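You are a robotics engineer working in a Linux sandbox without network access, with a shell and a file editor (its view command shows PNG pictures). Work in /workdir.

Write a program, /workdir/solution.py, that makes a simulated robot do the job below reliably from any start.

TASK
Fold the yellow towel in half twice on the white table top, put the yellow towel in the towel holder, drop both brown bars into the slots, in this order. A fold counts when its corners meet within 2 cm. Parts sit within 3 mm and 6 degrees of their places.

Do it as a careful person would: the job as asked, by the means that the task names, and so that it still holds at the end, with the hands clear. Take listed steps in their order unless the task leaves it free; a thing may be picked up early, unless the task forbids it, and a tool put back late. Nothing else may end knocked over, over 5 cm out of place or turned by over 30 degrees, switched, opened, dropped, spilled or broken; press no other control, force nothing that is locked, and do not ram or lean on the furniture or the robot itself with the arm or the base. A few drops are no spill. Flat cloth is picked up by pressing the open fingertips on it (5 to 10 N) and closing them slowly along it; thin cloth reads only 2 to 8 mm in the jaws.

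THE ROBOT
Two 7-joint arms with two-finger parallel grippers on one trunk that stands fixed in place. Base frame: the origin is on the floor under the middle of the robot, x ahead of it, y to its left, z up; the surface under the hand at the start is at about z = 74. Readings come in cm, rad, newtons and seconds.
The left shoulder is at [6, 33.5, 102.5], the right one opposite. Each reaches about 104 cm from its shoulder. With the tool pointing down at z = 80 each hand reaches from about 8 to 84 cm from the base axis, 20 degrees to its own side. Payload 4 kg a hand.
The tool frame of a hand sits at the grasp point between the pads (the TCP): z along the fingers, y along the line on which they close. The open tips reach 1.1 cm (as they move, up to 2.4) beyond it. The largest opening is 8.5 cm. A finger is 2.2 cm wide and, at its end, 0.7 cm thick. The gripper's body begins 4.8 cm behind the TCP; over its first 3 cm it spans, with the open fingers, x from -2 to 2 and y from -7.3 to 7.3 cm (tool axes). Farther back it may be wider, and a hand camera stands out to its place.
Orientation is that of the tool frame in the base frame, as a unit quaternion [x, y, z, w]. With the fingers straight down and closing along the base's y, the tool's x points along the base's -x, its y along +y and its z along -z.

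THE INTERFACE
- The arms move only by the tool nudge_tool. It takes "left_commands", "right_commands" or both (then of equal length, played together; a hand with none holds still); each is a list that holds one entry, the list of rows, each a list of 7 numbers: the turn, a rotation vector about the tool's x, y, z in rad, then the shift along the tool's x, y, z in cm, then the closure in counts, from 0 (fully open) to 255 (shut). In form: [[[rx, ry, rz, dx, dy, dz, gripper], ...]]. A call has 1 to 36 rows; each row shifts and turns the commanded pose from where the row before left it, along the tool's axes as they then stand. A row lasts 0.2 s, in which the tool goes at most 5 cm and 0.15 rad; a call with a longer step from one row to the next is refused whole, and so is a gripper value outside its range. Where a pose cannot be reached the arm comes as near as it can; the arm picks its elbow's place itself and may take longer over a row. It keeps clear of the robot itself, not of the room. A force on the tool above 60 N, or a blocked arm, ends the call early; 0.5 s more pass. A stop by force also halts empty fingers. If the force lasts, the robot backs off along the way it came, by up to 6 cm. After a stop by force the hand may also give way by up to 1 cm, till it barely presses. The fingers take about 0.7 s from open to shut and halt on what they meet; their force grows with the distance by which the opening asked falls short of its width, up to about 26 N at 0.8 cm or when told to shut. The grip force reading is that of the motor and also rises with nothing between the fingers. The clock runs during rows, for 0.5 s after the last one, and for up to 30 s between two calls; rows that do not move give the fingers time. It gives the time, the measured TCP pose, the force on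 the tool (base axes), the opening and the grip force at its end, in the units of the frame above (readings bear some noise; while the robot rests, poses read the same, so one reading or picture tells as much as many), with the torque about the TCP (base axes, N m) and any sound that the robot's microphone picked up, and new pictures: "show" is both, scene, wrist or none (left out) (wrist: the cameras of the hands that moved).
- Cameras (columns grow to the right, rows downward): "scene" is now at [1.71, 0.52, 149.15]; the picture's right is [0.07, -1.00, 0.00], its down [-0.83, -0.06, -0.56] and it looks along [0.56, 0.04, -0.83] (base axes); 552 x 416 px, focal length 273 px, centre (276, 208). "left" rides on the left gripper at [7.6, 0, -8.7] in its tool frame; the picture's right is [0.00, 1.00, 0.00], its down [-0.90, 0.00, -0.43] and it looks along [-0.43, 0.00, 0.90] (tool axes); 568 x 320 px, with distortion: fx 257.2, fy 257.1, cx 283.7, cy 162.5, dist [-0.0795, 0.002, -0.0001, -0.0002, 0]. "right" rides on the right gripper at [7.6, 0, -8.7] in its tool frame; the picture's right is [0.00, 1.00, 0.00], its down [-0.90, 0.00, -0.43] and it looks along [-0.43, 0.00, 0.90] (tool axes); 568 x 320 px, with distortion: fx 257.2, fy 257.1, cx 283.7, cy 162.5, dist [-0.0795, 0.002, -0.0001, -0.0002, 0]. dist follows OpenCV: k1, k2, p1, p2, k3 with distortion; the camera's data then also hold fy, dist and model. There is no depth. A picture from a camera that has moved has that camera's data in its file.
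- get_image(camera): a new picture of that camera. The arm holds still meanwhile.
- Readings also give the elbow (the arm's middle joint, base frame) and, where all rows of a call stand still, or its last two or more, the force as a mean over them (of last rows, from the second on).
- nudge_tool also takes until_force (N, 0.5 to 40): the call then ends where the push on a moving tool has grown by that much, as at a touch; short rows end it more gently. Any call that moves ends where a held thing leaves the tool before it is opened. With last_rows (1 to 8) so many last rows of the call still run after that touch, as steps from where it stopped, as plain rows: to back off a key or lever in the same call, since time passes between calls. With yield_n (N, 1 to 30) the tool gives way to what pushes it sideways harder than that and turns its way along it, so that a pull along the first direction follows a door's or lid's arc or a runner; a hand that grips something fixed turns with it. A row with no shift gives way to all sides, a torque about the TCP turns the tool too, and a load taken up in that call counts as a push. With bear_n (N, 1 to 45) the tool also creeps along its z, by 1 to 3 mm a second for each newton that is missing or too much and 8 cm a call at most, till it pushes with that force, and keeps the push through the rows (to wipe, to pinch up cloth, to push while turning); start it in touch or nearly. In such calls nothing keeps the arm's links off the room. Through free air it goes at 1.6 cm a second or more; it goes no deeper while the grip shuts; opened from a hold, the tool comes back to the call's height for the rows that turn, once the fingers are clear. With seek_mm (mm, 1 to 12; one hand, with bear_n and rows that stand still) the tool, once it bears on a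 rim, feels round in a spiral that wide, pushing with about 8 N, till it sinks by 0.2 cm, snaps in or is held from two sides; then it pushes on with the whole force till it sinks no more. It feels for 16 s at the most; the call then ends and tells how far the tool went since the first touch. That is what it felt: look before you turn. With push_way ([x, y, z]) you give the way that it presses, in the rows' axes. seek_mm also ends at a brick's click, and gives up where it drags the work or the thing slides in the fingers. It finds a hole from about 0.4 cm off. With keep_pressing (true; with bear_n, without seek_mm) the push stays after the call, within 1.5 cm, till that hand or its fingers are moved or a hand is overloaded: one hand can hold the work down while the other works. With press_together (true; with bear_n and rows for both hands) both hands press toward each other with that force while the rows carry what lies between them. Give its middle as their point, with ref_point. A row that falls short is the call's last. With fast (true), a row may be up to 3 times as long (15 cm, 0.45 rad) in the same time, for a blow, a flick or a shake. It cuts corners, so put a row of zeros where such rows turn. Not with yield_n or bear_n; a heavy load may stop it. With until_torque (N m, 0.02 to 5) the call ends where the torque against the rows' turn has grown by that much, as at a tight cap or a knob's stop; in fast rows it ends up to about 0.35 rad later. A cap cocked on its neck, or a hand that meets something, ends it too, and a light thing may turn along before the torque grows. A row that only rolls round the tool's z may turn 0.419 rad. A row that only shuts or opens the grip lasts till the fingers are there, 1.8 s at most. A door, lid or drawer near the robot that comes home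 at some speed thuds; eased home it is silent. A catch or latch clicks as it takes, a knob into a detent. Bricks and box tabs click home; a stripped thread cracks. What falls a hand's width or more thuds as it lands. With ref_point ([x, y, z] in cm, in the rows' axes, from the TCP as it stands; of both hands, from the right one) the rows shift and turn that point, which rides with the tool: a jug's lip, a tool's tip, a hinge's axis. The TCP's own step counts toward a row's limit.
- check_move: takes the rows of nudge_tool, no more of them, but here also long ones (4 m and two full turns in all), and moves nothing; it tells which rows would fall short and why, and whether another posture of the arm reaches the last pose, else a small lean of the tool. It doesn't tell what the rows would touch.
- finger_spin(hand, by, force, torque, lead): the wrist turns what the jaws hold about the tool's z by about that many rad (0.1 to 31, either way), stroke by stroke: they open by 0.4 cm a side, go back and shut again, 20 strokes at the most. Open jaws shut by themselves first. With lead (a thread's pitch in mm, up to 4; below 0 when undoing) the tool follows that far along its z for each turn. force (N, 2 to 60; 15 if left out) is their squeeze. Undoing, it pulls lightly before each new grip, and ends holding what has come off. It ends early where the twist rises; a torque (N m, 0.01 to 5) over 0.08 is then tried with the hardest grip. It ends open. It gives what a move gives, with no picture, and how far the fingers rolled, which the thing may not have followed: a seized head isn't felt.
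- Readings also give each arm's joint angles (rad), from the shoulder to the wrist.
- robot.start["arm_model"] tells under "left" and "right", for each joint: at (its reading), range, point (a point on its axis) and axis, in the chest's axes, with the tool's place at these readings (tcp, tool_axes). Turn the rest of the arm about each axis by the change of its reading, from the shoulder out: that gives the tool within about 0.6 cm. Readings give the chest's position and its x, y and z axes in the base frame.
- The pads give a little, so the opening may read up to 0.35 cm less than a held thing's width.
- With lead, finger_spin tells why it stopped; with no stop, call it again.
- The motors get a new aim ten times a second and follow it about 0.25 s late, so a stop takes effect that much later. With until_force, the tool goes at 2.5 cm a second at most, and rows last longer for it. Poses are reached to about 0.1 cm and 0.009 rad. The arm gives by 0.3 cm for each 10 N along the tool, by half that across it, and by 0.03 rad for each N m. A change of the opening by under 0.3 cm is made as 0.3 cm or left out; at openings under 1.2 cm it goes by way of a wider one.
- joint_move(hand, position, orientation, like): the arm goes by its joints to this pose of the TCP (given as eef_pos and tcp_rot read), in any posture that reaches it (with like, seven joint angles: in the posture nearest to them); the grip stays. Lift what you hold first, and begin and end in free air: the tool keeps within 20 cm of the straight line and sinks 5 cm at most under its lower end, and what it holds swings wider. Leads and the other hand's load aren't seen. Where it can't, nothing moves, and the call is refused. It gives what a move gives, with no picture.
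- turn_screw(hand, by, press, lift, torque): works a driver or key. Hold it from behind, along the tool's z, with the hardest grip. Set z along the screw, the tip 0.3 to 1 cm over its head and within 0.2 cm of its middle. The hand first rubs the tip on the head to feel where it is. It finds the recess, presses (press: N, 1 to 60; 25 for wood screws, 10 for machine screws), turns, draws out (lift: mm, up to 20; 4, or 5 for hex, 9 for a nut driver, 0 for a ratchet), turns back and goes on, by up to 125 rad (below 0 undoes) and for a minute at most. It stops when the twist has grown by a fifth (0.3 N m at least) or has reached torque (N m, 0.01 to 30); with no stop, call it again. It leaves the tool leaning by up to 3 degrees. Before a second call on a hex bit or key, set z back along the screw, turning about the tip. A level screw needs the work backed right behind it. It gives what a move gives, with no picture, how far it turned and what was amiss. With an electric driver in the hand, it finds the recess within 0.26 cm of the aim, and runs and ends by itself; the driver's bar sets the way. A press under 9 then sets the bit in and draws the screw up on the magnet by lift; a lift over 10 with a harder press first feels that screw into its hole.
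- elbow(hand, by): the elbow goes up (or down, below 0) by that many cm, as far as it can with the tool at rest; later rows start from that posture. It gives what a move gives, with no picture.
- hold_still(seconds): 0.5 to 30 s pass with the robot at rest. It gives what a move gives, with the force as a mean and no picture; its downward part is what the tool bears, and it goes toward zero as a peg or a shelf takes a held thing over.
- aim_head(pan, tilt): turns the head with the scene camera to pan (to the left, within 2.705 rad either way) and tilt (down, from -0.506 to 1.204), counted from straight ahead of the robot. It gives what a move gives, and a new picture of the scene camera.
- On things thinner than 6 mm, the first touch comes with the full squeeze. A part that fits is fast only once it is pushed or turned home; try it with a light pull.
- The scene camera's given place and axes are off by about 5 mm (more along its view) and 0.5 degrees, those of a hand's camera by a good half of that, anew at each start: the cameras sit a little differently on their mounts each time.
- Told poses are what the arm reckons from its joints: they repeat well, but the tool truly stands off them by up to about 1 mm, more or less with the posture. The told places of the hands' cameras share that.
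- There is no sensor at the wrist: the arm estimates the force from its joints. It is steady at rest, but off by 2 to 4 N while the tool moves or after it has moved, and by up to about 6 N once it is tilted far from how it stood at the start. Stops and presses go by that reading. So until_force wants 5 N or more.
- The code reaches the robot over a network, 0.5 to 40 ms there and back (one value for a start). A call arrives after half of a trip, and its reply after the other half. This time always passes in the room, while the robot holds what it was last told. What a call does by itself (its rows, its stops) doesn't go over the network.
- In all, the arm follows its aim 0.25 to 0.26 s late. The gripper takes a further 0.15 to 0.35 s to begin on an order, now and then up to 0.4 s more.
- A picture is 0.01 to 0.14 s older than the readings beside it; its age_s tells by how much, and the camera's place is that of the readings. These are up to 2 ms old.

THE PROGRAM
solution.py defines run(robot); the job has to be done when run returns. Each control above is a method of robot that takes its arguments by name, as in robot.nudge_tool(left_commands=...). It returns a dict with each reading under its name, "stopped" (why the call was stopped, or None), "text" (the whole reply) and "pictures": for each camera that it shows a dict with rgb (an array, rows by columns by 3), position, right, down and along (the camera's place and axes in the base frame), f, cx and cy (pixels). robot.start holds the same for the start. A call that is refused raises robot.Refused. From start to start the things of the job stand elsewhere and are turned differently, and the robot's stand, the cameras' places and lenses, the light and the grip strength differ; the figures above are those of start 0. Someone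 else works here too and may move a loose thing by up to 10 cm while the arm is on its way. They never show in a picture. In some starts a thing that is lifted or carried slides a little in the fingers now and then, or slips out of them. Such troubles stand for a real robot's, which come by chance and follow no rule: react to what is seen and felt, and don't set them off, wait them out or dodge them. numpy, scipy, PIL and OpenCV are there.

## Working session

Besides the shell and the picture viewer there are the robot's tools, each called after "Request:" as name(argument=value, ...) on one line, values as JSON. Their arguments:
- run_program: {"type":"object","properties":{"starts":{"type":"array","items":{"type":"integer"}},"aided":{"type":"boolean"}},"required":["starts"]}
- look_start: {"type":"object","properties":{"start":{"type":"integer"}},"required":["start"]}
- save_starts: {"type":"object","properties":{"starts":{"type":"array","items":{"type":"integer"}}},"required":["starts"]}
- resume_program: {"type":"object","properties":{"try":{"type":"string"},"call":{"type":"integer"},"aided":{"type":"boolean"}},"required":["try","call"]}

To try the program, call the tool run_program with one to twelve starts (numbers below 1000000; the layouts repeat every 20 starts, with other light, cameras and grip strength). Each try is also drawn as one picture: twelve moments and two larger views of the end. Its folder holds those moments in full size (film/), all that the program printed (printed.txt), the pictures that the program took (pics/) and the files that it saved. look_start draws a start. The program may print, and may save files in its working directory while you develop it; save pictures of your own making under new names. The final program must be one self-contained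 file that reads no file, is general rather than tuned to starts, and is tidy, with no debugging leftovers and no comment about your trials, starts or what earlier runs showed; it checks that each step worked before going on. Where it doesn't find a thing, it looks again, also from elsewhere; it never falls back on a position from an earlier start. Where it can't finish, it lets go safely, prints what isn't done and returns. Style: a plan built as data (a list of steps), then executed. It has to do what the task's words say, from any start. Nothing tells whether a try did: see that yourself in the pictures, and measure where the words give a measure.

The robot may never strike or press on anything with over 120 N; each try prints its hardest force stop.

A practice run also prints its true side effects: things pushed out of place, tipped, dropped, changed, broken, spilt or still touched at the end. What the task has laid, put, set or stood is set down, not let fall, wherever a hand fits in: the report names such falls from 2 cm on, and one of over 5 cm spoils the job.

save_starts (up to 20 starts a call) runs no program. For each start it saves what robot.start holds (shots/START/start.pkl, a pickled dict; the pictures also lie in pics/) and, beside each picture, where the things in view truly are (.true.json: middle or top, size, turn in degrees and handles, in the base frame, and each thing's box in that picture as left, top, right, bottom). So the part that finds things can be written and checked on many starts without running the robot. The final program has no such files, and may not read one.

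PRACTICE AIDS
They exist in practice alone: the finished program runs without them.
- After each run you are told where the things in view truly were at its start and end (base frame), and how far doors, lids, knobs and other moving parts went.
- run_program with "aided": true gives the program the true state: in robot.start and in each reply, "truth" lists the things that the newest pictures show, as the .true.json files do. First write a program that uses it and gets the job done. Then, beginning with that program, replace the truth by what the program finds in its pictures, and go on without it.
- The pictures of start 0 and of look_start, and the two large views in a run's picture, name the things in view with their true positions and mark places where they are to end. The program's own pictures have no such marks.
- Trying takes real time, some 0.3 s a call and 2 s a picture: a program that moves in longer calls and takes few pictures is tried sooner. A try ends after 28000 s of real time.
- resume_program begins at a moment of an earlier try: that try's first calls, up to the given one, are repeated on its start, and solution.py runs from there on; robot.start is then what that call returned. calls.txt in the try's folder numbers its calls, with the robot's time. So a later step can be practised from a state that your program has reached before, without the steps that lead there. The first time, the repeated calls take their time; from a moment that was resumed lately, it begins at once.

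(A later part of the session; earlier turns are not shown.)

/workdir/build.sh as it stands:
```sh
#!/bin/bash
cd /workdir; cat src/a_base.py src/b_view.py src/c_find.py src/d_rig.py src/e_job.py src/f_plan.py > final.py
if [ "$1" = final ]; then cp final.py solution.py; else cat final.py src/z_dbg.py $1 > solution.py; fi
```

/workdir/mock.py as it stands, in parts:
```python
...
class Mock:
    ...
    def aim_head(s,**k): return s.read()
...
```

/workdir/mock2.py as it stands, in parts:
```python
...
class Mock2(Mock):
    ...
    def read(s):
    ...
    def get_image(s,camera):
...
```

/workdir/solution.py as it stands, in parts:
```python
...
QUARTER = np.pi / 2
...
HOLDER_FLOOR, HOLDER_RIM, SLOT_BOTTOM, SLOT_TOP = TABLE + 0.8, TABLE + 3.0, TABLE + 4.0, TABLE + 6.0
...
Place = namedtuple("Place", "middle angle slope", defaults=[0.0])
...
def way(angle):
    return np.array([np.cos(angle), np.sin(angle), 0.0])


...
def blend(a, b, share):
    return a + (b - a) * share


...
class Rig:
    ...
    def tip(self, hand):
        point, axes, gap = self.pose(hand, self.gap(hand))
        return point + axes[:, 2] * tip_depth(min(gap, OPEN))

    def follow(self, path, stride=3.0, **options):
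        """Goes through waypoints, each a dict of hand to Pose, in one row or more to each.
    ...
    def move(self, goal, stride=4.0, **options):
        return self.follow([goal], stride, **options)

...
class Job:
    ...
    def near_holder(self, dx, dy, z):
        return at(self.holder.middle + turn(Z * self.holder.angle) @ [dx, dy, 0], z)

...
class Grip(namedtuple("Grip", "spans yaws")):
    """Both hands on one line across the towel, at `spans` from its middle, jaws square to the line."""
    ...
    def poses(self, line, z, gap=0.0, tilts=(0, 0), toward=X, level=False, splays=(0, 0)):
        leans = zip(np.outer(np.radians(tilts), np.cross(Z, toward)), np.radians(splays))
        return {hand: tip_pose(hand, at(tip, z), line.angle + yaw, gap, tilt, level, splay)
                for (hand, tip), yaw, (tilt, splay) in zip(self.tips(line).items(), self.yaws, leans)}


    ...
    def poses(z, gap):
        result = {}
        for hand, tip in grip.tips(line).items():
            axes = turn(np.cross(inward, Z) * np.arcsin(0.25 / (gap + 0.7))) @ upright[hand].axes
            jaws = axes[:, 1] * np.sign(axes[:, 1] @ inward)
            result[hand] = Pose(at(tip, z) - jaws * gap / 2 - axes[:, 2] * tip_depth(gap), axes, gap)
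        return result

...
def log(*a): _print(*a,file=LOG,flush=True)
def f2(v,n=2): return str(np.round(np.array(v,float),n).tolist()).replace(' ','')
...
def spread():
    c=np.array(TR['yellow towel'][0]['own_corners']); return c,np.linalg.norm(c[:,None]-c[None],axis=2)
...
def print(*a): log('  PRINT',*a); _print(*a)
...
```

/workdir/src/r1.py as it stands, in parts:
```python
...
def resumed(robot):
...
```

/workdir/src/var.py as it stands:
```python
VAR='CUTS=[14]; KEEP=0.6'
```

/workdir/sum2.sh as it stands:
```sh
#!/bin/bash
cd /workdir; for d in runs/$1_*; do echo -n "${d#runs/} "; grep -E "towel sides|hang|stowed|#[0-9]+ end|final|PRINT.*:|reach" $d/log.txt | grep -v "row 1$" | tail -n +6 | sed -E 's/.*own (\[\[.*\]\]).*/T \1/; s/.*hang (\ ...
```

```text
truly, at the start (base frame, cm): yellow towel middle [51.5, -1.2, 74.1], its own corners [[61.2, 22.4, 74.1], [32.8, 15.8, 74.1], [41.8, -24.5, 74.1], [70.4, -18.3, 74.1]], 100% lying open; white table top top [58.5, -21.5, 74.0], turned 90.0 degrees; towel holder top [44.0, 35.5, 74.8], turned 90.0 degrees; holder bar middle [52.3, -28.2, 75.0], turned 177.0 degrees; holder bar middle [44.3, -38.1, 75.0], turned 167.0 degrees; towel holder middle [44.0, 35.5, 77.0], turned -90.0 degrees; teal mailer left inner wall middle [38.5, -43.8, 74.1], turned to 0.0 degrees (shut 90.0, open 0.0); teal mailer left wall top middle [38.5, -46.7, 74.1], turned to 0.0 degrees (shut 90.0, open 0.0); teal mailer left back ear middle [46.4, -50.4, 74.1], turned to 0.0 degrees (shut 90.0, open 0.0); teal mailer left outer wall middle [38.5, -49.7, 74.1], turned to -0.0 degrees (shut 90.0, open 0.0); teal mailer left lid wing middle [54.6, -51.6, 74.1], turned to 0.0 degrees (shut 90.0, open 0.0)
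truly, at the end (base frame, cm): yellow towel middle [43.8, 34.3, 75.5], its own corners [[33.3, 41.0, 75.2], [33.4, 38.7, 74.9], [33.9, 40.6, 74.9], [33.8, 41.1, 75.1]], 25% lying open; towel holder top [44.0, 35.5, 74.8], turned 90.0 degrees; towel holder middle [44.0, 35.5, 77.0], turned -90.0 degrees; teal mailer middle [38.5, -61.0, 74.1], turned -90.0 degrees; teal mailer front wall middle [30.5, -61.0, 74.1], turned to 0.0 degrees (shut 90.0, open 0.0); teal mailer left outer wall middle [38.5, -49.7, 74.1], turned to -0.0 degrees (shut 90.0, open 0.0); teal mailer left front ear middle [30.6, -50.4, 74.1], turned to -0.0 degrees (shut 90.0, open 0.0); teal mailer back wall middle [46.6, -61.0, 74.1], turned to -0.0 degrees (shut 90.0, open 0.0); teal mailer left wall top middle [38.5, -46.7, 74.1], turned to 0.0 degrees (shut 90.0, open 0.0); teal mailer left back ear middle [46.4, -50.4, 74.1], turned to 0.0 degrees (shut 90.0, open 0.0); teal mailer left inner wall middle [38.5, -43.8, 74.1], turned to 0.0 degrees (shut 90.0, open 0.0); teal mailer right outer wall middle [38.5, -72.2, 74.1], turned to -0.0 degrees (shut 90.0, open 0.0); teal mailer right front ear middle [30.6, -71.6, 74.1], turned to -0.0 degrees (shut 90.0, open 0.0); teal mailer right back ear middle [46.4, -71.6, 74.1], turned to 0.0 degrees (shut 90.0, open 0.0); teal mailer right wall top middle [38.5, -75.2, 74.1], turned to 0.0 degrees (shut 90.0, open 0.0); teal mailer lid middle [54.5, -61.0, 74.1], turned to -0.0 degrees (shut 90.0, open 0.0)
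truly, parts that move: teal mailer left inner wall turns from 90 (shut) to 0 (open) degrees: 0 at the start, 0 to 0 on the way, 0 at the end; teal mailer left wall top turns from 90 (shut) to 0 (open) degrees: 0 at the start, 0 to 0 on the way, 0 at the end; teal mailer left back ear turns from 90 (shut) to 0 (open) degrees: 0 at the start, 0 to 0 on the way, 0 at the end; teal mailer left outer wall turns from 90 (shut) to 0 (open) degrees: -0 at the start, -0 to -0 on the way, -0 at the end; teal mailer left lid wing turns from 90 (shut) to 0 (open) degrees: 0 at the start, 0 to 0 on the way, 0 at the end; teal mailer front wall turns from 90 (shut) to 0 (open) degrees: 0 at the start, 0 to 0 on the way, 0 at the end; teal mailer left front ear turns from 90 (shut) to 0 (open) degrees: -0 at the start, -0 to -0 on the way, -0 at the end; teal mailer back wall turns from 90 (shut) to 0 (open) degrees: -0 at the start, -0 to -0 on the way, -0 at the end
Done.

start 258: the program ran to its end; ended at 202 s after 97 calls; force stops 0; side effects: none; picture: runs/124_start258/film.png
truly, at the start (base frame, cm): yellow towel middle [38.2, 4.9, 74.1], its own corners [[54.9, 24.1, 74.1], [25.8, 27.1, 74.1], [21.5, -14.0, 74.1], [50.6, -17.4, 74.1]], 100% lying open; white table top top [53.5, -16.5, 74.0], turned 90.0 degrees; towel holder top [39.0, 40.5, 74.8], turned 90.0 degrees; holder bar middle [48.7, -23.0, 75.0], turned 176.0 degrees; holder bar middle [47.7, -30.1, 75.0], turned -177.0 degrees; towel holder middle [39.0, 40.5, 77.0], turned -90.0 degrees; teal mailer left inner wall middle [33.5, -38.8, 74.1], turned to 0.0 degrees (shut 90.0, open 0.0); teal mailer left wall top middle [33.5, -41.8, 74.1], turned to 0.0 degrees (shut 90.0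, open 0.0)
truly, at the end (base frame, cm): yellow towel middle [39.7, 39.8, 75.8], its own corners [[29.6, 45.2, 75.4], [29.3, 45.5, 74.9], [29.6, 45.3, 75.1], [30.8, 45.6, 75.3]], 19% lying open; towel holder top [39.0, 40.5, 74.8], turned 90.0 degrees; towel holder middle [39.0, 40.5, 77.0], turned -90.0 degrees; teal mailer middle [33.5, -56.0, 74.1], turned -90.0 degrees; teal mailer back wall middle [41.6, -56.0, 74.1], turned to -0.0 degrees (shut 90.0, open 0.0); teal mailer right outer wall middle [33.5, -67.3, 74.1], turned to -0.0 degrees (shut 90.0, open 0.0); teal mailer right back ear middle [41.4, -66.6, 74.1], turned to 0.0 degrees (shut 90.0, open 0.0); teal mailer front wall middle [25.5, -56.0, 74.1], turned to 0.0 degrees (shut 90.0, open 0.0); teal mailer right wall top middle [33.5, -70.2, 74.1], turned to 0.0 degrees (shut 90.0, open 0.0); teal mailer right front ear middle [25.6, -66.6, 74.1], turned to -0.0 degrees (shut 90.0, open 0.0); teal mailer left outer wall middle [33.5, -44.7, 74.1], turned to -0.0 degrees (shut 90.0, open 0.0); teal mailer lid middle [49.4, -56.0, 74.1], turned to -0.0 degrees (shut 90.0, open 0.0); teal mailer left back ear middle [41.4, -45.4, 74.1], turned to 0.0 degrees (shut 90.0, open 0.0); teal mailer right inner wall middle [33.5, -73.2, 74.1], turned to 0.0 degrees (shut 90.0, open 0.0); teal mailer right lid wing middle [49.6, -65.4, 74.1], turned to 0.0 degrees (shut 90.0, open 0.0); teal mailer left front ear middle [25.6, -45.4, 74.1], turned to -0.0 degrees (shut 90.0, open 0.0)
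truly, parts that move: teal mailer left inner wall turns from 90 (shut) to 0 (open) degrees: 0 at the start, 0 to 0 on the way, 0 at the end; teal mailer left wall top turns from 90 (shut) to 0 (open) degrees: 0 at the start, 0 to 0 on the way, 0 at the end; teal mailer back wall turns from 90 (shut) to 0 (open) degrees: -0 at the start, -0 to -0 on the way, -0 at the end; teal mailer right outer wall turns from 90 (shut) to 0 (open) degrees: -0 at the start, -0 to -0 on the way, -0 at the end; teal mailer right back ear turns from 90 (shut) to 0 (open) degrees: 0 at the start, 0 to 0 on the way, 0 at the end; teal mailer front wall turns from 90 (shut) to 0 (open) degrees: 0 at the start, 0 to 0 on the way, 0 at the end; teal mailer left outer wall turns from 90 (shut) to 0 (open) degrees: -0 at the start, -0 to -0 on the way, -0 at the end; teal mailer right front ear turns from 90 (shut) to 0 (open) degrees: -0 at the start, -0 to -0 on the way, -0 at the end
Done.

start 245: the program ran to its end; ended at 199 s after 97 calls; force stops 0; side effects: none; picture: runs/124_start245/film.png
truly, at the start (base frame, cm): yellow towel middle [50.0, 3.5, 74.1], its own corners [[64.6, 24.3, 74.1], [35.4, 24.3, 74.1], [35.4, -17.1, 74.1], [64.7, -17.4, 74.1]], 99% lying open; white table top top [63.5, -16.5, 74.0], turned 90.0 degrees; towel holder top [49.0, 40.5, 74.8], turned 90.0 degrees; holder bar middle [42.3, -20.3, 75.0], turned -175.0 degrees; holder bar middle [54.1, -27.3, 75.0], turned -167.0 degrees; towel holder middle [49.0, 40.5, 77.0], turned -90.0 degrees; teal mailer left inner wall middle [43.5, -38.8, 74.1], turned to 0.0 degrees (shut 90.0, open 0.0); teal mailer left wall top middle [43.5, -41.7, 74.1], turned to 0.0 degrees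 (shut 90.0, open 0.0)
truly, at the end (base frame, cm): yellow towel middle [49.0, 40.0, 75.7], its own corners [[39.0, 46.0, 75.7], [39.4, 43.0, 74.9], [39.5, 46.1, 75.0], [39.4, 46.1, 75.1]], 20% lying open; towel holder top [49.0, 40.5, 74.8], turned 90.0 degrees; towel holder middle [49.0, 40.5, 77.0], turned -90.0 degrees; teal mailer front wall middle [35.5, -56.0, 74.1], turned to 0.0 degrees (shut 90.0, open 0.0); teal mailer middle [43.5, -56.0, 74.1], turned -90.0 degrees; teal mailer right front ear middle [35.6, -66.6, 74.1], turned to -0.0 degrees (shut 90.0, open 0.0); teal mailer right outer wall middle [43.5, -67.2, 74.1], turned to -0.0 degrees (shut 90.0, open 0.0); teal mailer left front ear middle [35.6, -45.4, 74.1], turned to -0.0 degrees (shut 90.0, open 0.0); teal mailer right wall top middle [43.5, -70.2, 74.1], turned to 0.0 degrees (shut 90.0, open 0.0); teal mailer left outer wall middle [43.5, -44.7, 74.1], turned to -0.0 degrees (shut 90.0, open 0.0); teal mailer back wall middle [51.6, -56.0, 74.1], turned to -0.0 degrees (shut 90.0, open 0.0); teal mailer right inner wall middle [43.5, -73.1, 74.1], turned to 0.0 degrees (shut 90.0, open 0.0); teal mailer right back ear middle [51.4, -66.6, 74.1], turned to 0.0 degrees (shut 90.0, open 0.0); teal mailer left back ear middle [51.4, -45.4, 74.1], turned to 0.0 degrees (shut 90.0, open 0.0); teal mailer lid middle [59.5, -56.0, 74.1], turned to -0.0 degrees (shut 90.0, open 0.0); teal mailer right lid wing middle [59.6, -65.3, 74.1], turned to 0.0 degrees (shut 90.0, open 0.0)
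truly, parts that move: teal mailer left inner wall turns from 90 (shut) to 0 (open) degrees: 0 at the start, 0 to 0 on the way, 0 at the end; teal mailer left wall top turns from 90 (shut) to 0 (open) degrees: 0 at the start, 0 to 0 on the way, 0 at the end; teal mailer front wall turns from 90 (shut) to 0 (open) degrees: 0 at the start, 0 to 0 on the way, 0 at the end; teal mailer right front ear turns from 90 (shut) to 0 (open) degrees: -0 at the start, -0 to -0 on the way, -0 at the end; teal mailer right outer wall turns from 90 (shut) to 0 (open) degrees: -0 at the start, -0 to -0 on the way, -0 at the end; teal mailer left front ear turns from 90 (shut) to 0 (open) degrees: -0 at the start, -0 to -0 on the way, -0 at the end; teal mailer right wall top turns from 90 (shut) to 0 (open) degrees: 0 at the start, 0 to 0 on the way, 0 at the end; teal mailer left outer wall turns from 90 (shut) to 0 (open) degrees: -0 at the start, -0 to -0 on the way, -0 at the end
Done.

start 250: the program ran to its end; ended at 209 s after 97 calls; force stops 0; side effects: none; picture: runs/124_start250/film.png
truly, at the start (base frame, cm): yellow towel middle [49.3, -10.2, 74.1], its own corners [[62.6, 11.5, 74.1], [33.4, 9.6, 74.1], [36.0, -31.7, 74.1], [65.3, -30.1, 74.1]], 100% lying open; white table top top [63.5, -31.5, 74.0], turned 90.0 degrees; towel holder top [49.0, 25.5, 74.8], turned 90.0 degrees; holder bar middle [46.4, -37.8, 75.0], turned -172.0 degrees; holder bar middle [46.1, -45.5, 75.0], turned -175.0 degrees; teal mailer left inner wall middle [43.5, -53.8, 74.1], turned to 0.0 degrees (shut 90.0, open 0.0); towel holder middle [49.0, 25.5, 77.0], turned -90.0 degrees; teal mailer left wall top middle [43.5, -56.7, 74.1], turned to 0.0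 degrees (shut 90.0, open 0.0); teal mailer left back ear middle [51.4, -60.4, 74.1], turned to 0.0 degrees (shut 90.0, open 0.0); teal mailer left outer wall middle [43.5, -59.7, 74.1], turned to -0.0 degrees (shut 90.0, open 0.0); teal mailer left lid wing middle [59.6, -61.6, 74.1], turned to 0.0 degrees (shut 90.0, open 0.0); teal mailer left front ear middle [35.6, -60.4, 74.1], turned to -0.0 degrees (shut 90.0, open 0.0); teal mailer back wall middle [51.6, -71.0, 74.1], turned to -0.0 degrees (shut 90.0, open 0.0); teal mailer lid middle [59.5, -71.0, 74.1], turned to -0.0 degrees (shut 90.0, open 0.0); teal mailer middle [43.5, -71.0, 74.1], turned -90.0 degrees
truly, at the end (base frame, cm): yellow towel middle [49.0, 24.7, 75.8], its own corners [[38.3, 30.0, 75.3], [38.4, 28.8, 74.9], [38.8, 29.7, 75.0], [39.0, 30.0, 75.2]], 20% lying open; towel holder top [49.0, 25.5, 74.8], turned 90.0 degrees; holder bar middle [46.1, -45.5, 75.0], turned -175.0 degrees; towel holder middle [49.0, 25.5, 77.0], turned -90.0 degrees; teal mailer left front ear middle [35.6, -60.4, 74.1], turned to -0.0 degrees (shut 90.0, open 0.0); teal mailer left wall top middle [43.5, -56.7, 74.1], turned to 0.0 degrees (shut 90.0, open 0.0); teal mailer left outer wall middle [43.5, -59.7, 74.1], turned to -0.0 degrees (shut 90.0, open 0.0); teal mailer left inner wall middle [43.5, -53.8, 74.1], turned to 0.0 degrees (shut 90.0, open 0.0); teal mailer front wall middle [35.5, -71.0, 74.1], turned to 0.0 degrees (shut 90.0, open 0.0); teal mailer middle [43.5, -71.0, 74.1], turned -90.0 degrees; teal mailer left back ear middle [51.4, -60.4, 74.1], turned to 0.0 degrees (shut 90.0, open 0.0); teal mailer back wall middle [51.6, -71.0, 74.1], turned to -0.0 degrees (shut 90.0, open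 0.0); teal mailer right front ear middle [35.6, -81.6, 74.1], turned to -0.0 degrees (shut 90.0, open 0.0); teal mailer left lid wing middle [59.6, -61.6, 74.1], turned to 0.0 degrees (shut 90.0, open 0.0); teal mailer right outer wall middle [43.5, -82.2, 74.1], turned to -0.0 degrees (shut 90.0, open 0.0); teal mailer lid middle [59.5, -71.0, 74.1], turned to -0.0 degrees (shut 90.0, open 0.0)
truly, parts that move: teal mailer left inner wall turns from 90 (shut) to 0 (open) degrees: 0 at the start, 0 to 0 on the way, 0 at the end; teal mailer left wall top turns from 90 (shut) to 0 (open) degrees: 0 at the start, 0 to 0 on the way, 0 at the end; teal mailer left back ear turns from 90 (shut) to 0 (open) degrees: 0 at the start, 0 to 0 on the way, 0 at the end; teal mailer left outer wall turns from 90 (shut) to 0 (open) degrees: -0 at the start, -0 to -0 on the way, -0 at the end; teal mailer left lid wing turns from 90 (shut) to 0 (open) degrees: 0 at the start, 0 to 0 on the way, 0 at the end; teal mailer left front ear turns from 90 (shut) to 0 (open) degrees: -0 at the start, -0 to -0 on the way, -0 at the end; teal mailer back wall turns from 90 (shut) to 0 (open) degrees: -0 at the start, -0 to -0 on the way, -0 at the end; teal mailer lid turns from 90 (shut) to 0 (open) degrees: -0 at the start, -0 to -0 on the way, -0 at the end
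Done.

start 240: the program ran to its end; ended at 198 s after 97 calls; force stops 0; side effects: none; picture: runs/124_start240/film.png
truly, at the start (base frame, cm): yellow towel middle [60.0, -1.5, 74.1], its own corners [[74.6, 19.3, 74.1], [45.4, 19.3, 74.1], [45.4, -22.1, 74.1], [74.7, -22.4, 74.1]], 99% lying open; white table top top [73.5, -21.5, 74.0], turned 90.0 degrees; towel holder top [59.0, 35.5, 74.8], turned 90.0 degrees; holder bar middle [58.5, -27.9, 75.0], turned -179.0 degrees; holder bar middle [60.3, -37.7, 75.0], turned 179.0 degrees; towel holder middle [59.0, 35.5, 77.0], turned -90.0 degrees
truly, at the end (base frame, cm): yellow towel middle [59.1, 34.7, 75.7], its own corners [[48.6, 41.1, 75.4], [49.7, 40.8, 74.9], [49.4, 40.8, 75.1], [48.9, 40.9, 75.2]], 23% lying open; towel holder top [59.0, 35.5, 74.8], turned 90.0 degrees; towel holder middle [59.0, 35.5, 77.0], turned -90.0 degrees; teal mailer front wall middle [45.5, -61.0, 74.1], turned to 0.0 degrees (shut 90.0, open 0.0); teal mailer left front ear middle [45.6, -50.4, 74.1], turned to -0.0 degrees (shut 90.0, open 0.0); teal mailer right front ear middle [45.6, -71.6, 74.1], turned to -0.0 degrees (shut 90.0, open 0.0); teal mailer middle [53.5, -61.0, 74.1], turned -90.0 degrees; teal mailer left outer wall middle [53.5, -49.7, 74.1], turned to -0.0 degrees (shut 90.0, open 0.0); teal mailer left wall top middle [53.5, -46.7, 74.1], turned to 0.0 degrees (shut 90.0, open 0.0); teal mailer left inner wall middle [53.5, -43.8, 74.1], turned to 0.0 degrees (shut 90.0, open 0.0); teal mailer right outer wall middle [53.5, -72.2, 74.1], turned to -0.0 degrees (shut 90.0, open 0.0); teal mailer right wall top middle [53.5, -75.2, 74.1], turned to 0.0 degrees (shut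 90.0, open 0.0); teal mailer back wall middle [61.6, -61.0, 74.1], turned to -0.0 degrees (shut 90.0, open 0.0); teal mailer left back ear middle [61.4, -50.4, 74.1], turned to 0.0 degrees (shut 90.0, open 0.0); teal mailer right inner wall middle [53.5, -78.1, 74.1], turned to 0.0 degrees (shut 90.0, open 0.0); teal mailer right back ear middle [61.4, -71.6, 74.1], turned to 0.0 degrees (shut 90.0, open 0.0)
truly, parts that move: teal mailer front wall turns from 90 (shut) to 0 (open) degrees: 0 at the start, 0 to 0 on the way, 0 at the end; teal mailer left front ear turns from 90 (shut) to 0 (open) degrees: -0 at the start, -0 to -0 on the way, -0 at the end; teal mailer right front ear turns from 90 (shut) to 0 (open) degrees: -0 at the start, -0 to -0 on the way, -0 at the end; teal mailer left outer wall turns from 90 (shut) to 0 (open) degrees: -0 at the start, -0 to -0 on the way, -0 at the end; teal mailer left wall top turns from 90 (shut) to 0 (open) degrees: 0 at the start, 0 to 0 on the way, 0 at the end; teal mailer left inner wall turns from 90 (shut) to 0 (open) degrees: 0 at the start, 0 to 0 on the way, 0 at the end; teal mailer right outer wall turns from 90 (shut) to 0 (open) degrees: -0 at the start, -0 to -0 on the way, -0 at the end; teal mailer right wall top turns from 90 (shut) to 0 (open) degrees: 0 at the start, 0 to 0 on the way, 0 at the end
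Done.

start 243: the program ran to its end; ended at 206 s after 97 calls; force stops 0; side effects: none; picture: runs/124_start243/film.png
truly, at the start (base frame, cm): yellow towel middle [60.8, 4.1, 74.1], its own corners [[71.4, 27.3, 74.1], [42.6, 21.9, 74.1], [50.2, -18.8, 74.1], [79.0, -13.7, 74.1]], 100% lying open; white table top top [68.5, -16.5, 74.0], turned 90.0 degrees; towel holder top [54.0, 40.5, 74.8], turned 90.0 degrees; holder bar middle [55.6, -23.9, 75.0], turned 179.0 degrees; holder bar middle [51.8, -32.0, 75.0], turned 176.0 degrees; towel holder middle [54.0, 40.5, 77.0], turned -90.0 degrees; teal mailer left inner wall middle [48.5, -38.8, 74.1], turned to 0.0 degrees (shut 90.0, open 0.0)
truly, at the end (base frame, cm): yellow towel middle [54.4, 39.9, 75.7], its own corners [[44.3, 46.4, 75.8], [44.6, 46.3, 74.9], [44.7, 46.3, 75.1], [44.6, 46.4, 75.2]], 20% lying open; towel holder top [54.0, 40.5, 74.8], turned 90.0 degrees; towel holder middle [54.0, 40.5, 77.0], turned -90.0 degrees; teal mailer front wall middle [40.5, -56.0, 74.1], turned to 0.0 degrees (shut 90.0, open 0.0); teal mailer right front ear middle [40.6, -66.6, 74.1], turned to -0.0 degrees (shut 90.0, open 0.0); teal mailer middle [48.5, -56.0, 74.1], turned -90.0 degrees; teal mailer left front ear middle [40.6, -45.4, 74.1], turned to -0.0 degrees (shut 90.0, open 0.0); teal mailer right outer wall middle [48.5, -67.2, 74.1], turned to -0.0 degrees (shut 90.0, open 0.0); teal mailer right wall top middle [48.5, -70.2, 74.1], turned to 0.0 degrees (shut 90.0, open 0.0); teal mailer left outer wall middle [48.5, -44.7, 74.1], turned to -0.0 degrees (shut 90.0, open 0.0); teal mailer right inner wall middle [48.5, -73.1, 74.1], turned to 0.0 degrees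 (shut 90.0, open 0.0); teal mailer back wall middle [56.6, -56.0, 74.1], turned to -0.0 degrees (shut 90.0, open 0.0); teal mailer right back ear middle [56.4, -66.6, 74.1], turned to 0.0 degrees (shut 90.0, open 0.0); teal mailer left back ear middle [56.4, -45.4, 74.1], turned to 0.0 degrees (shut 90.0, open 0.0); teal mailer lid middle [64.5, -56.0, 74.1], turned to -0.0 degrees (shut 90.0, open 0.0); teal mailer right lid wing middle [64.6, -65.3, 74.1], turned to 0.0 degrees (shut 90.0, open 0.0)
truly, parts that move: teal mailer left inner wall turns from 90 (shut) to 0 (open) degrees: 0 at the start, 0 to 0 on the way, 0 at the end; teal mailer front wall turns from 90 (shut) to 0 (open) degrees: 0 at the start, 0 to 0 on the way, 0 at the end; teal mailer right front ear turns from 90 (shut) to 0 (open) degrees: -0 at the start, -0 to -0 on the way, -0 at the end; teal mailer left front ear turns from 90 (shut) to 0 (open) degrees: -0 at the start, -0 to -0 on the way, -0 at the end; teal mailer right outer wall turns from 90 (shut) to 0 (open) degrees: -0 at the start, -0 to -0 on the way, -0 at the end; teal mailer right wall top turns from 90 (shut) to 0 (open) degrees: 0 at the start, 0 to 0 on the way, 0 at the end; teal mailer left outer wall turns from 90 (shut) to 0 (open) degrees: -0 at the start, -0 to -0 on the way, -0 at the end; teal mailer right inner wall turns from 90 (shut) to 0 (open) degrees: 0 at the start, 0 to 0 on the way, 0 at the end
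Done.
```

```bash
cd /workdir && ./sum2.sh 124
```

```text
124_start240 T [[0.2,-0.3,-0.2],[0.6,-0.3,-0.4],[0.1,-0.9,-0.5]] T [[0.2,-0.3,-0.2],[0.6,-0.3,-0.4],[0.1,-0.9,-0.5]] H [[0.4,-0.1,-0.1],[1.0,-0.4,-0.2],[1.1,-0.7,-0.6]] E [[0.3,-0.1,-0.2],[0.8,-0.2,-0.3],[1.1,-0.3,-0.5]] True M 1.2 mid [0.1,-0.8] F [[0.3,-0.2,-0.2],[0.8,-0.3,-0.3],[1.1,-0.3,-0.5]] 
124_start241 T [[0.1,-0.3,-0.2],[0.6,-0.1,-0.4],[0.2,-1.0,-0.5]] T [[0.1,-0.3,-0.2],[0.6,-0.1,-0.4],[0.2,-1.0,-0.5]] H [[0.2,-0.2,-0.1],[0.7,-0.6,-0.4],[0.7,-0.9,-0.7]] E [[0.3,0.0,-0.1],[0.6,-0.1,-0.3],[0.9,-3.1,-0.3]] True M 3.2 mid [-0.1,-1.0] F [[0.2,0.0,-0.1],[0.5,-0.1,-0.3],[0.6,-3.1,-0.3]] 
124_start242 T [[0.3,-0.1,-0.5],[0.6,-0.2,-0.7],[0.2,-0.7,-0.8]] T [[0.3,-0.1,-0.5],[0.6,-0.2,-0.7],[0.2,-0.7,-0.8]] H [[0.3,-1.1,-0.4],[0.5,-1.6,-0.6],[0.3,-1.8,-1.0]] E [[0.5,0.1,-0.4],[0.6,0.0,-0.6],[0.3,-2.9,-0.7]] True M 3.2 mid [0.0,-0.5] F [[0.5,0.1,-0.4],[0.6,-0.1,-0.6],[0.4,-3.1,-0.6]] 
124_start243 T [[0.2,-0.2,-0.2],[0.7,-0.2,-0.4],[0.4,-0.6,-0.5]] T [[0.2,-0.2,-0.2],[0.7,-0.2,-0.4],[0.4,-0.6,-0.5]] H [[0.3,-0.2,-0.1],[0.6,-0.6,-0.2],[0.6,-1.0,-0.6]] E [[0.4,0.1,-0.6],[0.5,0.0,-0.7],[0.4,-0.1,-0.9]] True M 1.0 mid [0.4,-0.6] F [[0.3,0.0,-0.6],[0.4,-0.1,-0.7],[0.3,-0.1,-0.9]] 
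124_start244 T [[0.6,0.0,-0.2],[0.6,0.0,-0.4],[0.2,-0.8,-0.5]] T [[0.6,0.0,-0.2],[0.6,0.0,-0.4],[0.2,-0.8,-0.5]] H [[0.6,-0.1,-0.1],[0.5,-0.5,-0.3],[0.7,-0.9,-0.7]] E [[0.7,0.1,-0.1],[0.4,-0.2,-0.3],[1.6,-1.5,-0.6]] True M 2.3 mid [0.0,-0.7] F [[0.6,0.0,-0.1],[0.3,-0.3,-0.2],[1.5,-1.7,-0.6]] 
124_start245 T [[0.2,-0.2,-0.2],[0.5,-0.4,-0.4],[0.1,-1.2,-0.5]] T [[0.2,-0.2,-0.2],[0.5,-0.4,-0.4],[0.1,-1.2,-0.5]] H [[0.2,-0.2,-0.2],[0.5,-0.8,-0.3],[0.2,-1.1,-0.7]] E [[0.4,0.0,-0.6],[0.5,0.0,-0.8],[0.4,-3.1,-0.8]] True M 3.1 mid [0.0,-0.5] F [[0.4,0.1,-0.6],[0.5,0.1,-0.7],[0.4,-3.0,-0.8]] 
124_start248 T [[0.4,-0.2,-0.2],[0.6,-0.1,-0.4],[0.3,-0.7,-0.5]] T [[0.4,-0.2,-0.2],[0.6,-0.1,-0.4],[0.3,-0.7,-0.5]] H [[0.3,-0.2,-0.2],[0.3,-0.4,-0.3],[0.7,-1.0,-0.7]] E [[0.4,0.1,-0.2],[0.1,-0.3,-0.3],[0.0,-0.2,-0.5]] True M 0.6 mid [-0.2,-0.4] F [[0.3,0.0,-0.2],[0.0,-0.4,-0.3],[0.0,-0.3,-0.5]] 
124_start249 T [[1.3,0.6,0.0],[0.8,0.3,-0.3],[0.6,-0.3,-0.4]] T [[1.3,0.6,0.0],[0.8,0.3,-0.3],[0.6,-0.3,-0.4]] H [[1.4,-0.9,-1.8],[0.8,-1.3,-1.9],[1.1,-1.6,-2.4]] E [[1.5,1.6,0.6],[0.8,1.5,-0.2],[1.0,1.7,-0.4]] True M 2.2 mid [0.7,-0.8] F [[1.5,1.5,0.6],[0.8,1.4,-0.3],[1.0,1.6,-0.5]] 
124_start250 T [[0.7,0.0,-0.1],[0.7,-0.4,-0.3],[0.1,-1.1,-0.4]] T [[0.7,0.0,-0.1],[0.7,-0.4,-0.3],[0.1,-1.1,-0.4]] H [[0.8,-0.7,-0.4],[0.8,-1.0,-0.2],[1.0,-1.4,0.2]] E [[0.9,0.0,-0.1],[0.6,-0.3,-0.2],[0.2,-1.2,-0.4]] True M 1.4 mid [0.0,-0.8] F [[0.7,0.0,-0.1],[0.5,-0.3,-0.3],[0.1,-1.2,-0.4]] 
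124_start256 T [[0.3,-0.2,-0.2],[0.3,0.0,-0.4],[0.1,-0.9,-0.5]] T [[0.3,-0.2,-0.2],[0.3,0.0,-0.4],[0.1,-0.9,-0.5]] H [[0.4,-0.2,-0.1],[0.3,-0.8,-0.3],[0.2,-1.0,-0.6]] E [[0.5,0.1,-0.1],[0.2,0.0,-0.4],[0.1,-0.1,-0.5]] True M 0.5 mid [0.0,-0.3] F [[0.4,0.0,-0.1],[0.2,-0.1,-0.4],[0.1,-0.2,-0.5]] 
124_start257 T [[0.5,0.2,-0.1],[1.0,0.0,-0.3],[-0.3,-2.4,-0.3]] T [[0.5,0.2,-0.1],[1.0,0.0,-0.3],[-0.3,-2.4,-0.3]] H [[0.5,-0.1,-0.5],[0.9,-0.2,-0.5],[-0.1,-0.5,1.3]] E [[0.5,0.0,-0.1],[0.6,-0.4,-0.3],[0.1,-2.5,-0.3]] True M 2.4 mid [-0.2,-1.2] F [[0.5,0.1,-0.1],[0.6,-0.4,-0.3],[0.1,-2.3,-0.3]] 
124_start258 T [[1.2,0.2,0.0],[0.5,-0.3,-0.3],[0.2,-1.0,-0.4]] T [[1.2,0.2,0.0],[0.5,-0.3,-0.3],[0.2,-1.0,-0.4]] H [[1.4,-1.0,-0.7],[0.4,-1.5,-0.6],[0.6,-1.9,-1.3]] E [[1.2,0.5,-0.1],[0.0,0.2,-0.3],[-0.2,0.4,-0.5]] True M 1.6 mid [0.7,-0.7] F [[1.2,0.4,-0.1],[0.0,0.1,-0.3],[-0.3,0.3,-0.5]] 
```

```bash
cd /workdir && sed -n 78,98p runs/124_start241/calls.txt | tr '\n' ';'; echo; for s in 241 242 244 245 249 257 258; do echo -n "$s: "; grep -E " end " runs/124_start$s/log.txt | cut -c1-12; done
cat > src/x31.py <<'E'
def peek(rig,w,cam='right'):
    rig.robot.get_image(camera=cam); c,d=spread(); t=rig.tip('right'); return c-t,d.max()
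OLD=[(0,7.9),(4,6.9),(7.9,3.2),(8.2,3.2)]
def land(job,name,R=OLD,L=None,splay=(0,0),tilts=(15,38),last=(0,20),step=0.9,yaw=0,back=0):
    rig=job.rig; L=L or R; a=job.holder.angle; toward=way(a-QUARTER); start=job.near_holder(0,8.5+back,HOLDER_FLOOR)
    g=Grip((8.6,-8.6),(np.pi,np.radians(yaw)))
    def row(run,up=0,taut=None):
        sh=max(run,0)/(10.5+back); taut=1-sh**2 if taut is None else taut; P={}
        for h,C in (('left',L),('right',R)):
            z=HOLDER_FLOOR+np.interp(run,*np.transpose(C))+up
            P[h]=g.poses(Place(start+toward*run,a),z,0,blend(np.array(tilts),np.array(last),sh**2),toward,splays=np.multiply(splay,taut))[h]
        return P
    rig.move(row(0,6),2.0); rig.move(row(0,0.8),2.5); h,_=peek(rig,'')
    end=R[-1][0]
    rig.follow([row(r) for r in np.unique(np.r_[np.linspace(0,end,int(end/step)+1),[p[0] for p in R+L]].round(2))])
    e,m=peek(rig,'')
    log('%-8s'%name,'hang y',f2(h[[0,3,2,1],1],1),'z1 %.1f'%h[1,2],' end',f2((e[[3,2,1]]-e[0])[:,:2],1),'M %.1f'%m,'***'*int(m>1.8))
    rig.move(row(end-4,9),2.0)
def run(robot):
    job,name=resumed(robot); exec(VAR,globals(),dict(job=job))
    robot.aim_head(pan=2.0,tilt=-0.4)
E
cat > v5.sh <<'E'
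#!/bin/bash
cd /workdir; python3 -c "import sys;print('VAR=%r'%sys.argv[1])" "$1" > src/var.py; ./build.sh "src/r1.py src/var.py src/x31.py"; python3 -c "import ast;ast.parse(open('solution.py').read())"
E
chmod +x v5.sh
```

```text
78 151.9 s hold_still;79 151.9 s get_image;80 153.6 s nudge_tool;81 155.7 s nudge_tool;82 163.4 s nudge_tool;83 165.1 s nudge_tool;84 165.1 s get_image;85 168.0 s nudge_tool;86 168.0 s get_image;87 172.9 s nudge_tool;88 174.4 s elbow;89 178.5 s nudge_tool;90 179.5 s hold_still;91 179.5 s get_image;92 183.7 s nudge_tool;93 188.0 s nudge_tool;94 188.0 s get_image;95 190.3 s nudge_tool;96 191.7 s nudge_tool;97 197.8 s joint_move;98 204.4 s joint_move;
241:    #94 end [
242:    #94 end [
244:    #90 end [
245:    #90 end [
249:    #90 end [
257:    #90 end [
258:    #90 end [
```

```bash
cd /workdir && ls && ls src && cat src/x31.py && cat v5.sh && cat last.sh && cat build.sh && cat mkres3.py
```

```text
b3.sh
b4.sh
build.sh
camlib.py
col.py
dry.py
exp.py
f1.py
final.py
final_v1.py
final_v2.py
final_v3.py
fitik.py
hist.pkl
idx.py
kin.py
last.sh
lg.py
lg2.py
lg3.py
lib0.py
lib1.py
lib2.py
lib3.py
lib4.py
lib5.py
lib6.py
log.txt
mkres.py
mkres2.py
mkres3.py
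mock.py
mock2.py
mock3.py
mont.py
off.py
old2.py
pic.py
pics
r3.sh
res.sh
res2.sh
runs
seg.py
sh2.py
shots
show.py
solution.py
src
start0
sum2.sh
t1.py
t10.py
t11.py
t12.py
t13.py
t14.py
t15.py
t16.py
t17.py
t18.py
t19.py
t2.py
t20.py
t21.py
t22.py
t23.py
t24.py
t25.py
t26.py
t27.py
t28.py
t29.py
t3.py
t30.py
t31.py
t32.py
t33.py
t34.py
t35.py
t36.py
t37.py
t38.py
t39.py
t4.py
t40.py
t41.py
t5.py
t6.py
t7.py
t8.py
t9.py
truthlib.py
v
v3.sh
v4.sh
v5.sh
var.sh
var2.sh
a_base.py
b_view.py
c_find.py
d_rig.py
d_rig_v3.py
e_job.py
e_job_071.py
e_job_081.py
e_job_old.py
e_job_v3.py
e_job_wide.py
f_plan.py
lays.py
r1.py
var.py
x1.py
x10.py
x11.py
x12.py
x13.py
x14.py
x15.py
x16.py
x17.py
x18.py
x19.py
x2.py
x20.py
x21.py
x22.py
x23.py
x24.py
x25_unpinch.py
x26.py
x27.py
x28.py
x29.py
x3.py
x30.py
x31.py
x4b.py
x5.py
x6.py
x7.py
x7_old.py
x8.py
x9.py
z_dbg.py
def peek(rig,w,cam='right'):
    rig.robot.get_image(camera=cam); c,d=spread(); t=rig.tip('right'); return c-t,d.max()
OLD=[(0,7.9),(4,6.9),(7.9,3.2),(8.2,3.2)]
def land(job,name,R=OLD,L=None,splay=(0,0),tilts=(15,38),last=(0,20),step=0.9,yaw=0,back=0):
    rig=job.rig; L=L or R; a=job.holder.angle; toward=way(a-QUARTER); start=job.near_holder(0,8.5+back,HOLDER_FLOOR)
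    g=Grip((8.6,-8.6),(np.pi,np.radians(yaw)))
    def row(run,up=0,taut=None):
        sh=max(run,0)/(10.5+back); taut=1-sh**2 if taut is None else taut; P={}
        for h,C in (('left',L),('right',R)):
            z=HOLDER_FLOOR+np.interp(run,*np.transpose(C))+up
            P[h]=g.poses(Place(start+toward*run,a),z,0,blend(np.array(tilts),np.array(last),sh**2),toward,splays=np.multiply(splay,taut))[h]
        return P
    rig.move(row(0,6),2.0); rig.move(row(0,0.8),2.5); h,_=peek(rig,'')
    end=R[-1][0]
    rig.follow([row(r) for r in np.unique(np.r_[np.linspace(0,end,int(end/step)+1),[p[0] for p in R+L]].round(2))])
    e,m=peek(rig,'')
    log('%-8s'%name,'hang y',f2(h[[0,3,2,1],1],1),'z1 %.1f'%h[1,2],' end',f2((e[[3,2,1]]-e[0])[:,:2],1),'M %.1f'%m,'***'*int(m>1.8))
    rig.move(row(end-4,9),2.0)
def run(robot):
    job,name=resumed(robot); exec(VAR,globals(),dict(job=job))
    robot.aim_head(pan=2.0,tilt=-0.4)
#!/bin/bash
cd /workdir; python3 -c "import sys;print('VAR=%r'%sys.argv[1])" "$1" > src/var.py; ./build.sh "src/r1.py src/var.py src/x31.py"; python3 -c "import ast;ast.parse(open('solution.py').read())"
#!/bin/bash
cd /workdir; for d in $(ls -d runs/* | tail -$1); do echo $d; cat $d/log.txt; done
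#!/bin/bash
cd /workdir; cat src/a_base.py src/b_view.py src/c_find.py src/d_rig.py src/e_job.py src/f_plan.py > final.py
if [ "$1" = final ]; then cp final.py solution.py; else cat final.py src/z_dbg.py $1 > solution.py; fi
# mkres3.py run_start:call ... (unaided runs) -> header; job knowledge recomputed from the run's pictures
import sys,pickle,json,glob,numpy as np,cv2
import final as F
def load(f):
    p=json.load(open(f[:-4]+'.json')); p['rgb']=cv2.imread(f)[...,::-1]; return p
def knowledge(d):
    fs=sorted(glob.glob(d+'/pics/*.png')); left=[f for f in fs if 'left' in f and '000_' not in f]
    g=F.spot_holder(F.View(load([f for f in fs if 'scene' in f][1])),(50,25),25) or F.spot_holder(F.View(load(left[0])),(50,30),25)
    g=F.measure_holder(F.View(load(left[0])),g)
    return F.fit_holder([F.View(load(f)) for f in left[1:5]],g,calibrate=True)
if __name__=='__main__':
    S=pickle.load(open('shots/0/start.pkl','rb')); T={}
    for a in sys.argv[1:]:
        name,n=a.split(':'); r,s=name.split('_'); d=f'runs/{r}_start{s}'; pl,m=knowledge(d)
        t=float(open(d+'/calls.txt').read().split('\n')[int(n)-1].split()[1])
        T[a]=(t,m.round(5).tolist(),pl.middle[:2].round(2).tolist(),round(float(np.degrees(pl.angle)),2))
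    print('ARM=%r\nCHEST=%r\nSTATES=%r'%(S['arm_model'],S['chest position'],T))
    print('''def resumed(robot):
    global SPY
    robot.start.setdefault('arm_model',ARM); robot.start.setdefault('chest position',CHEST)
    SPY=Spy(robot); job=Job(SPY)
    name=min(STATES,key=lambda k:abs(STATES[k][0]-robot.start['t'])); _,m,h,a=STATES[name]
    job.rig.mounts['left']=np.array(m); job.holder=Place(at(h,TABLE),np.radians(a))
    job.towel=job.bench=at(job.holder.middle+[np.clip(50-h[0],-1.5,7),-30.5,0],TABLE); log(name); return job,name
''')
```

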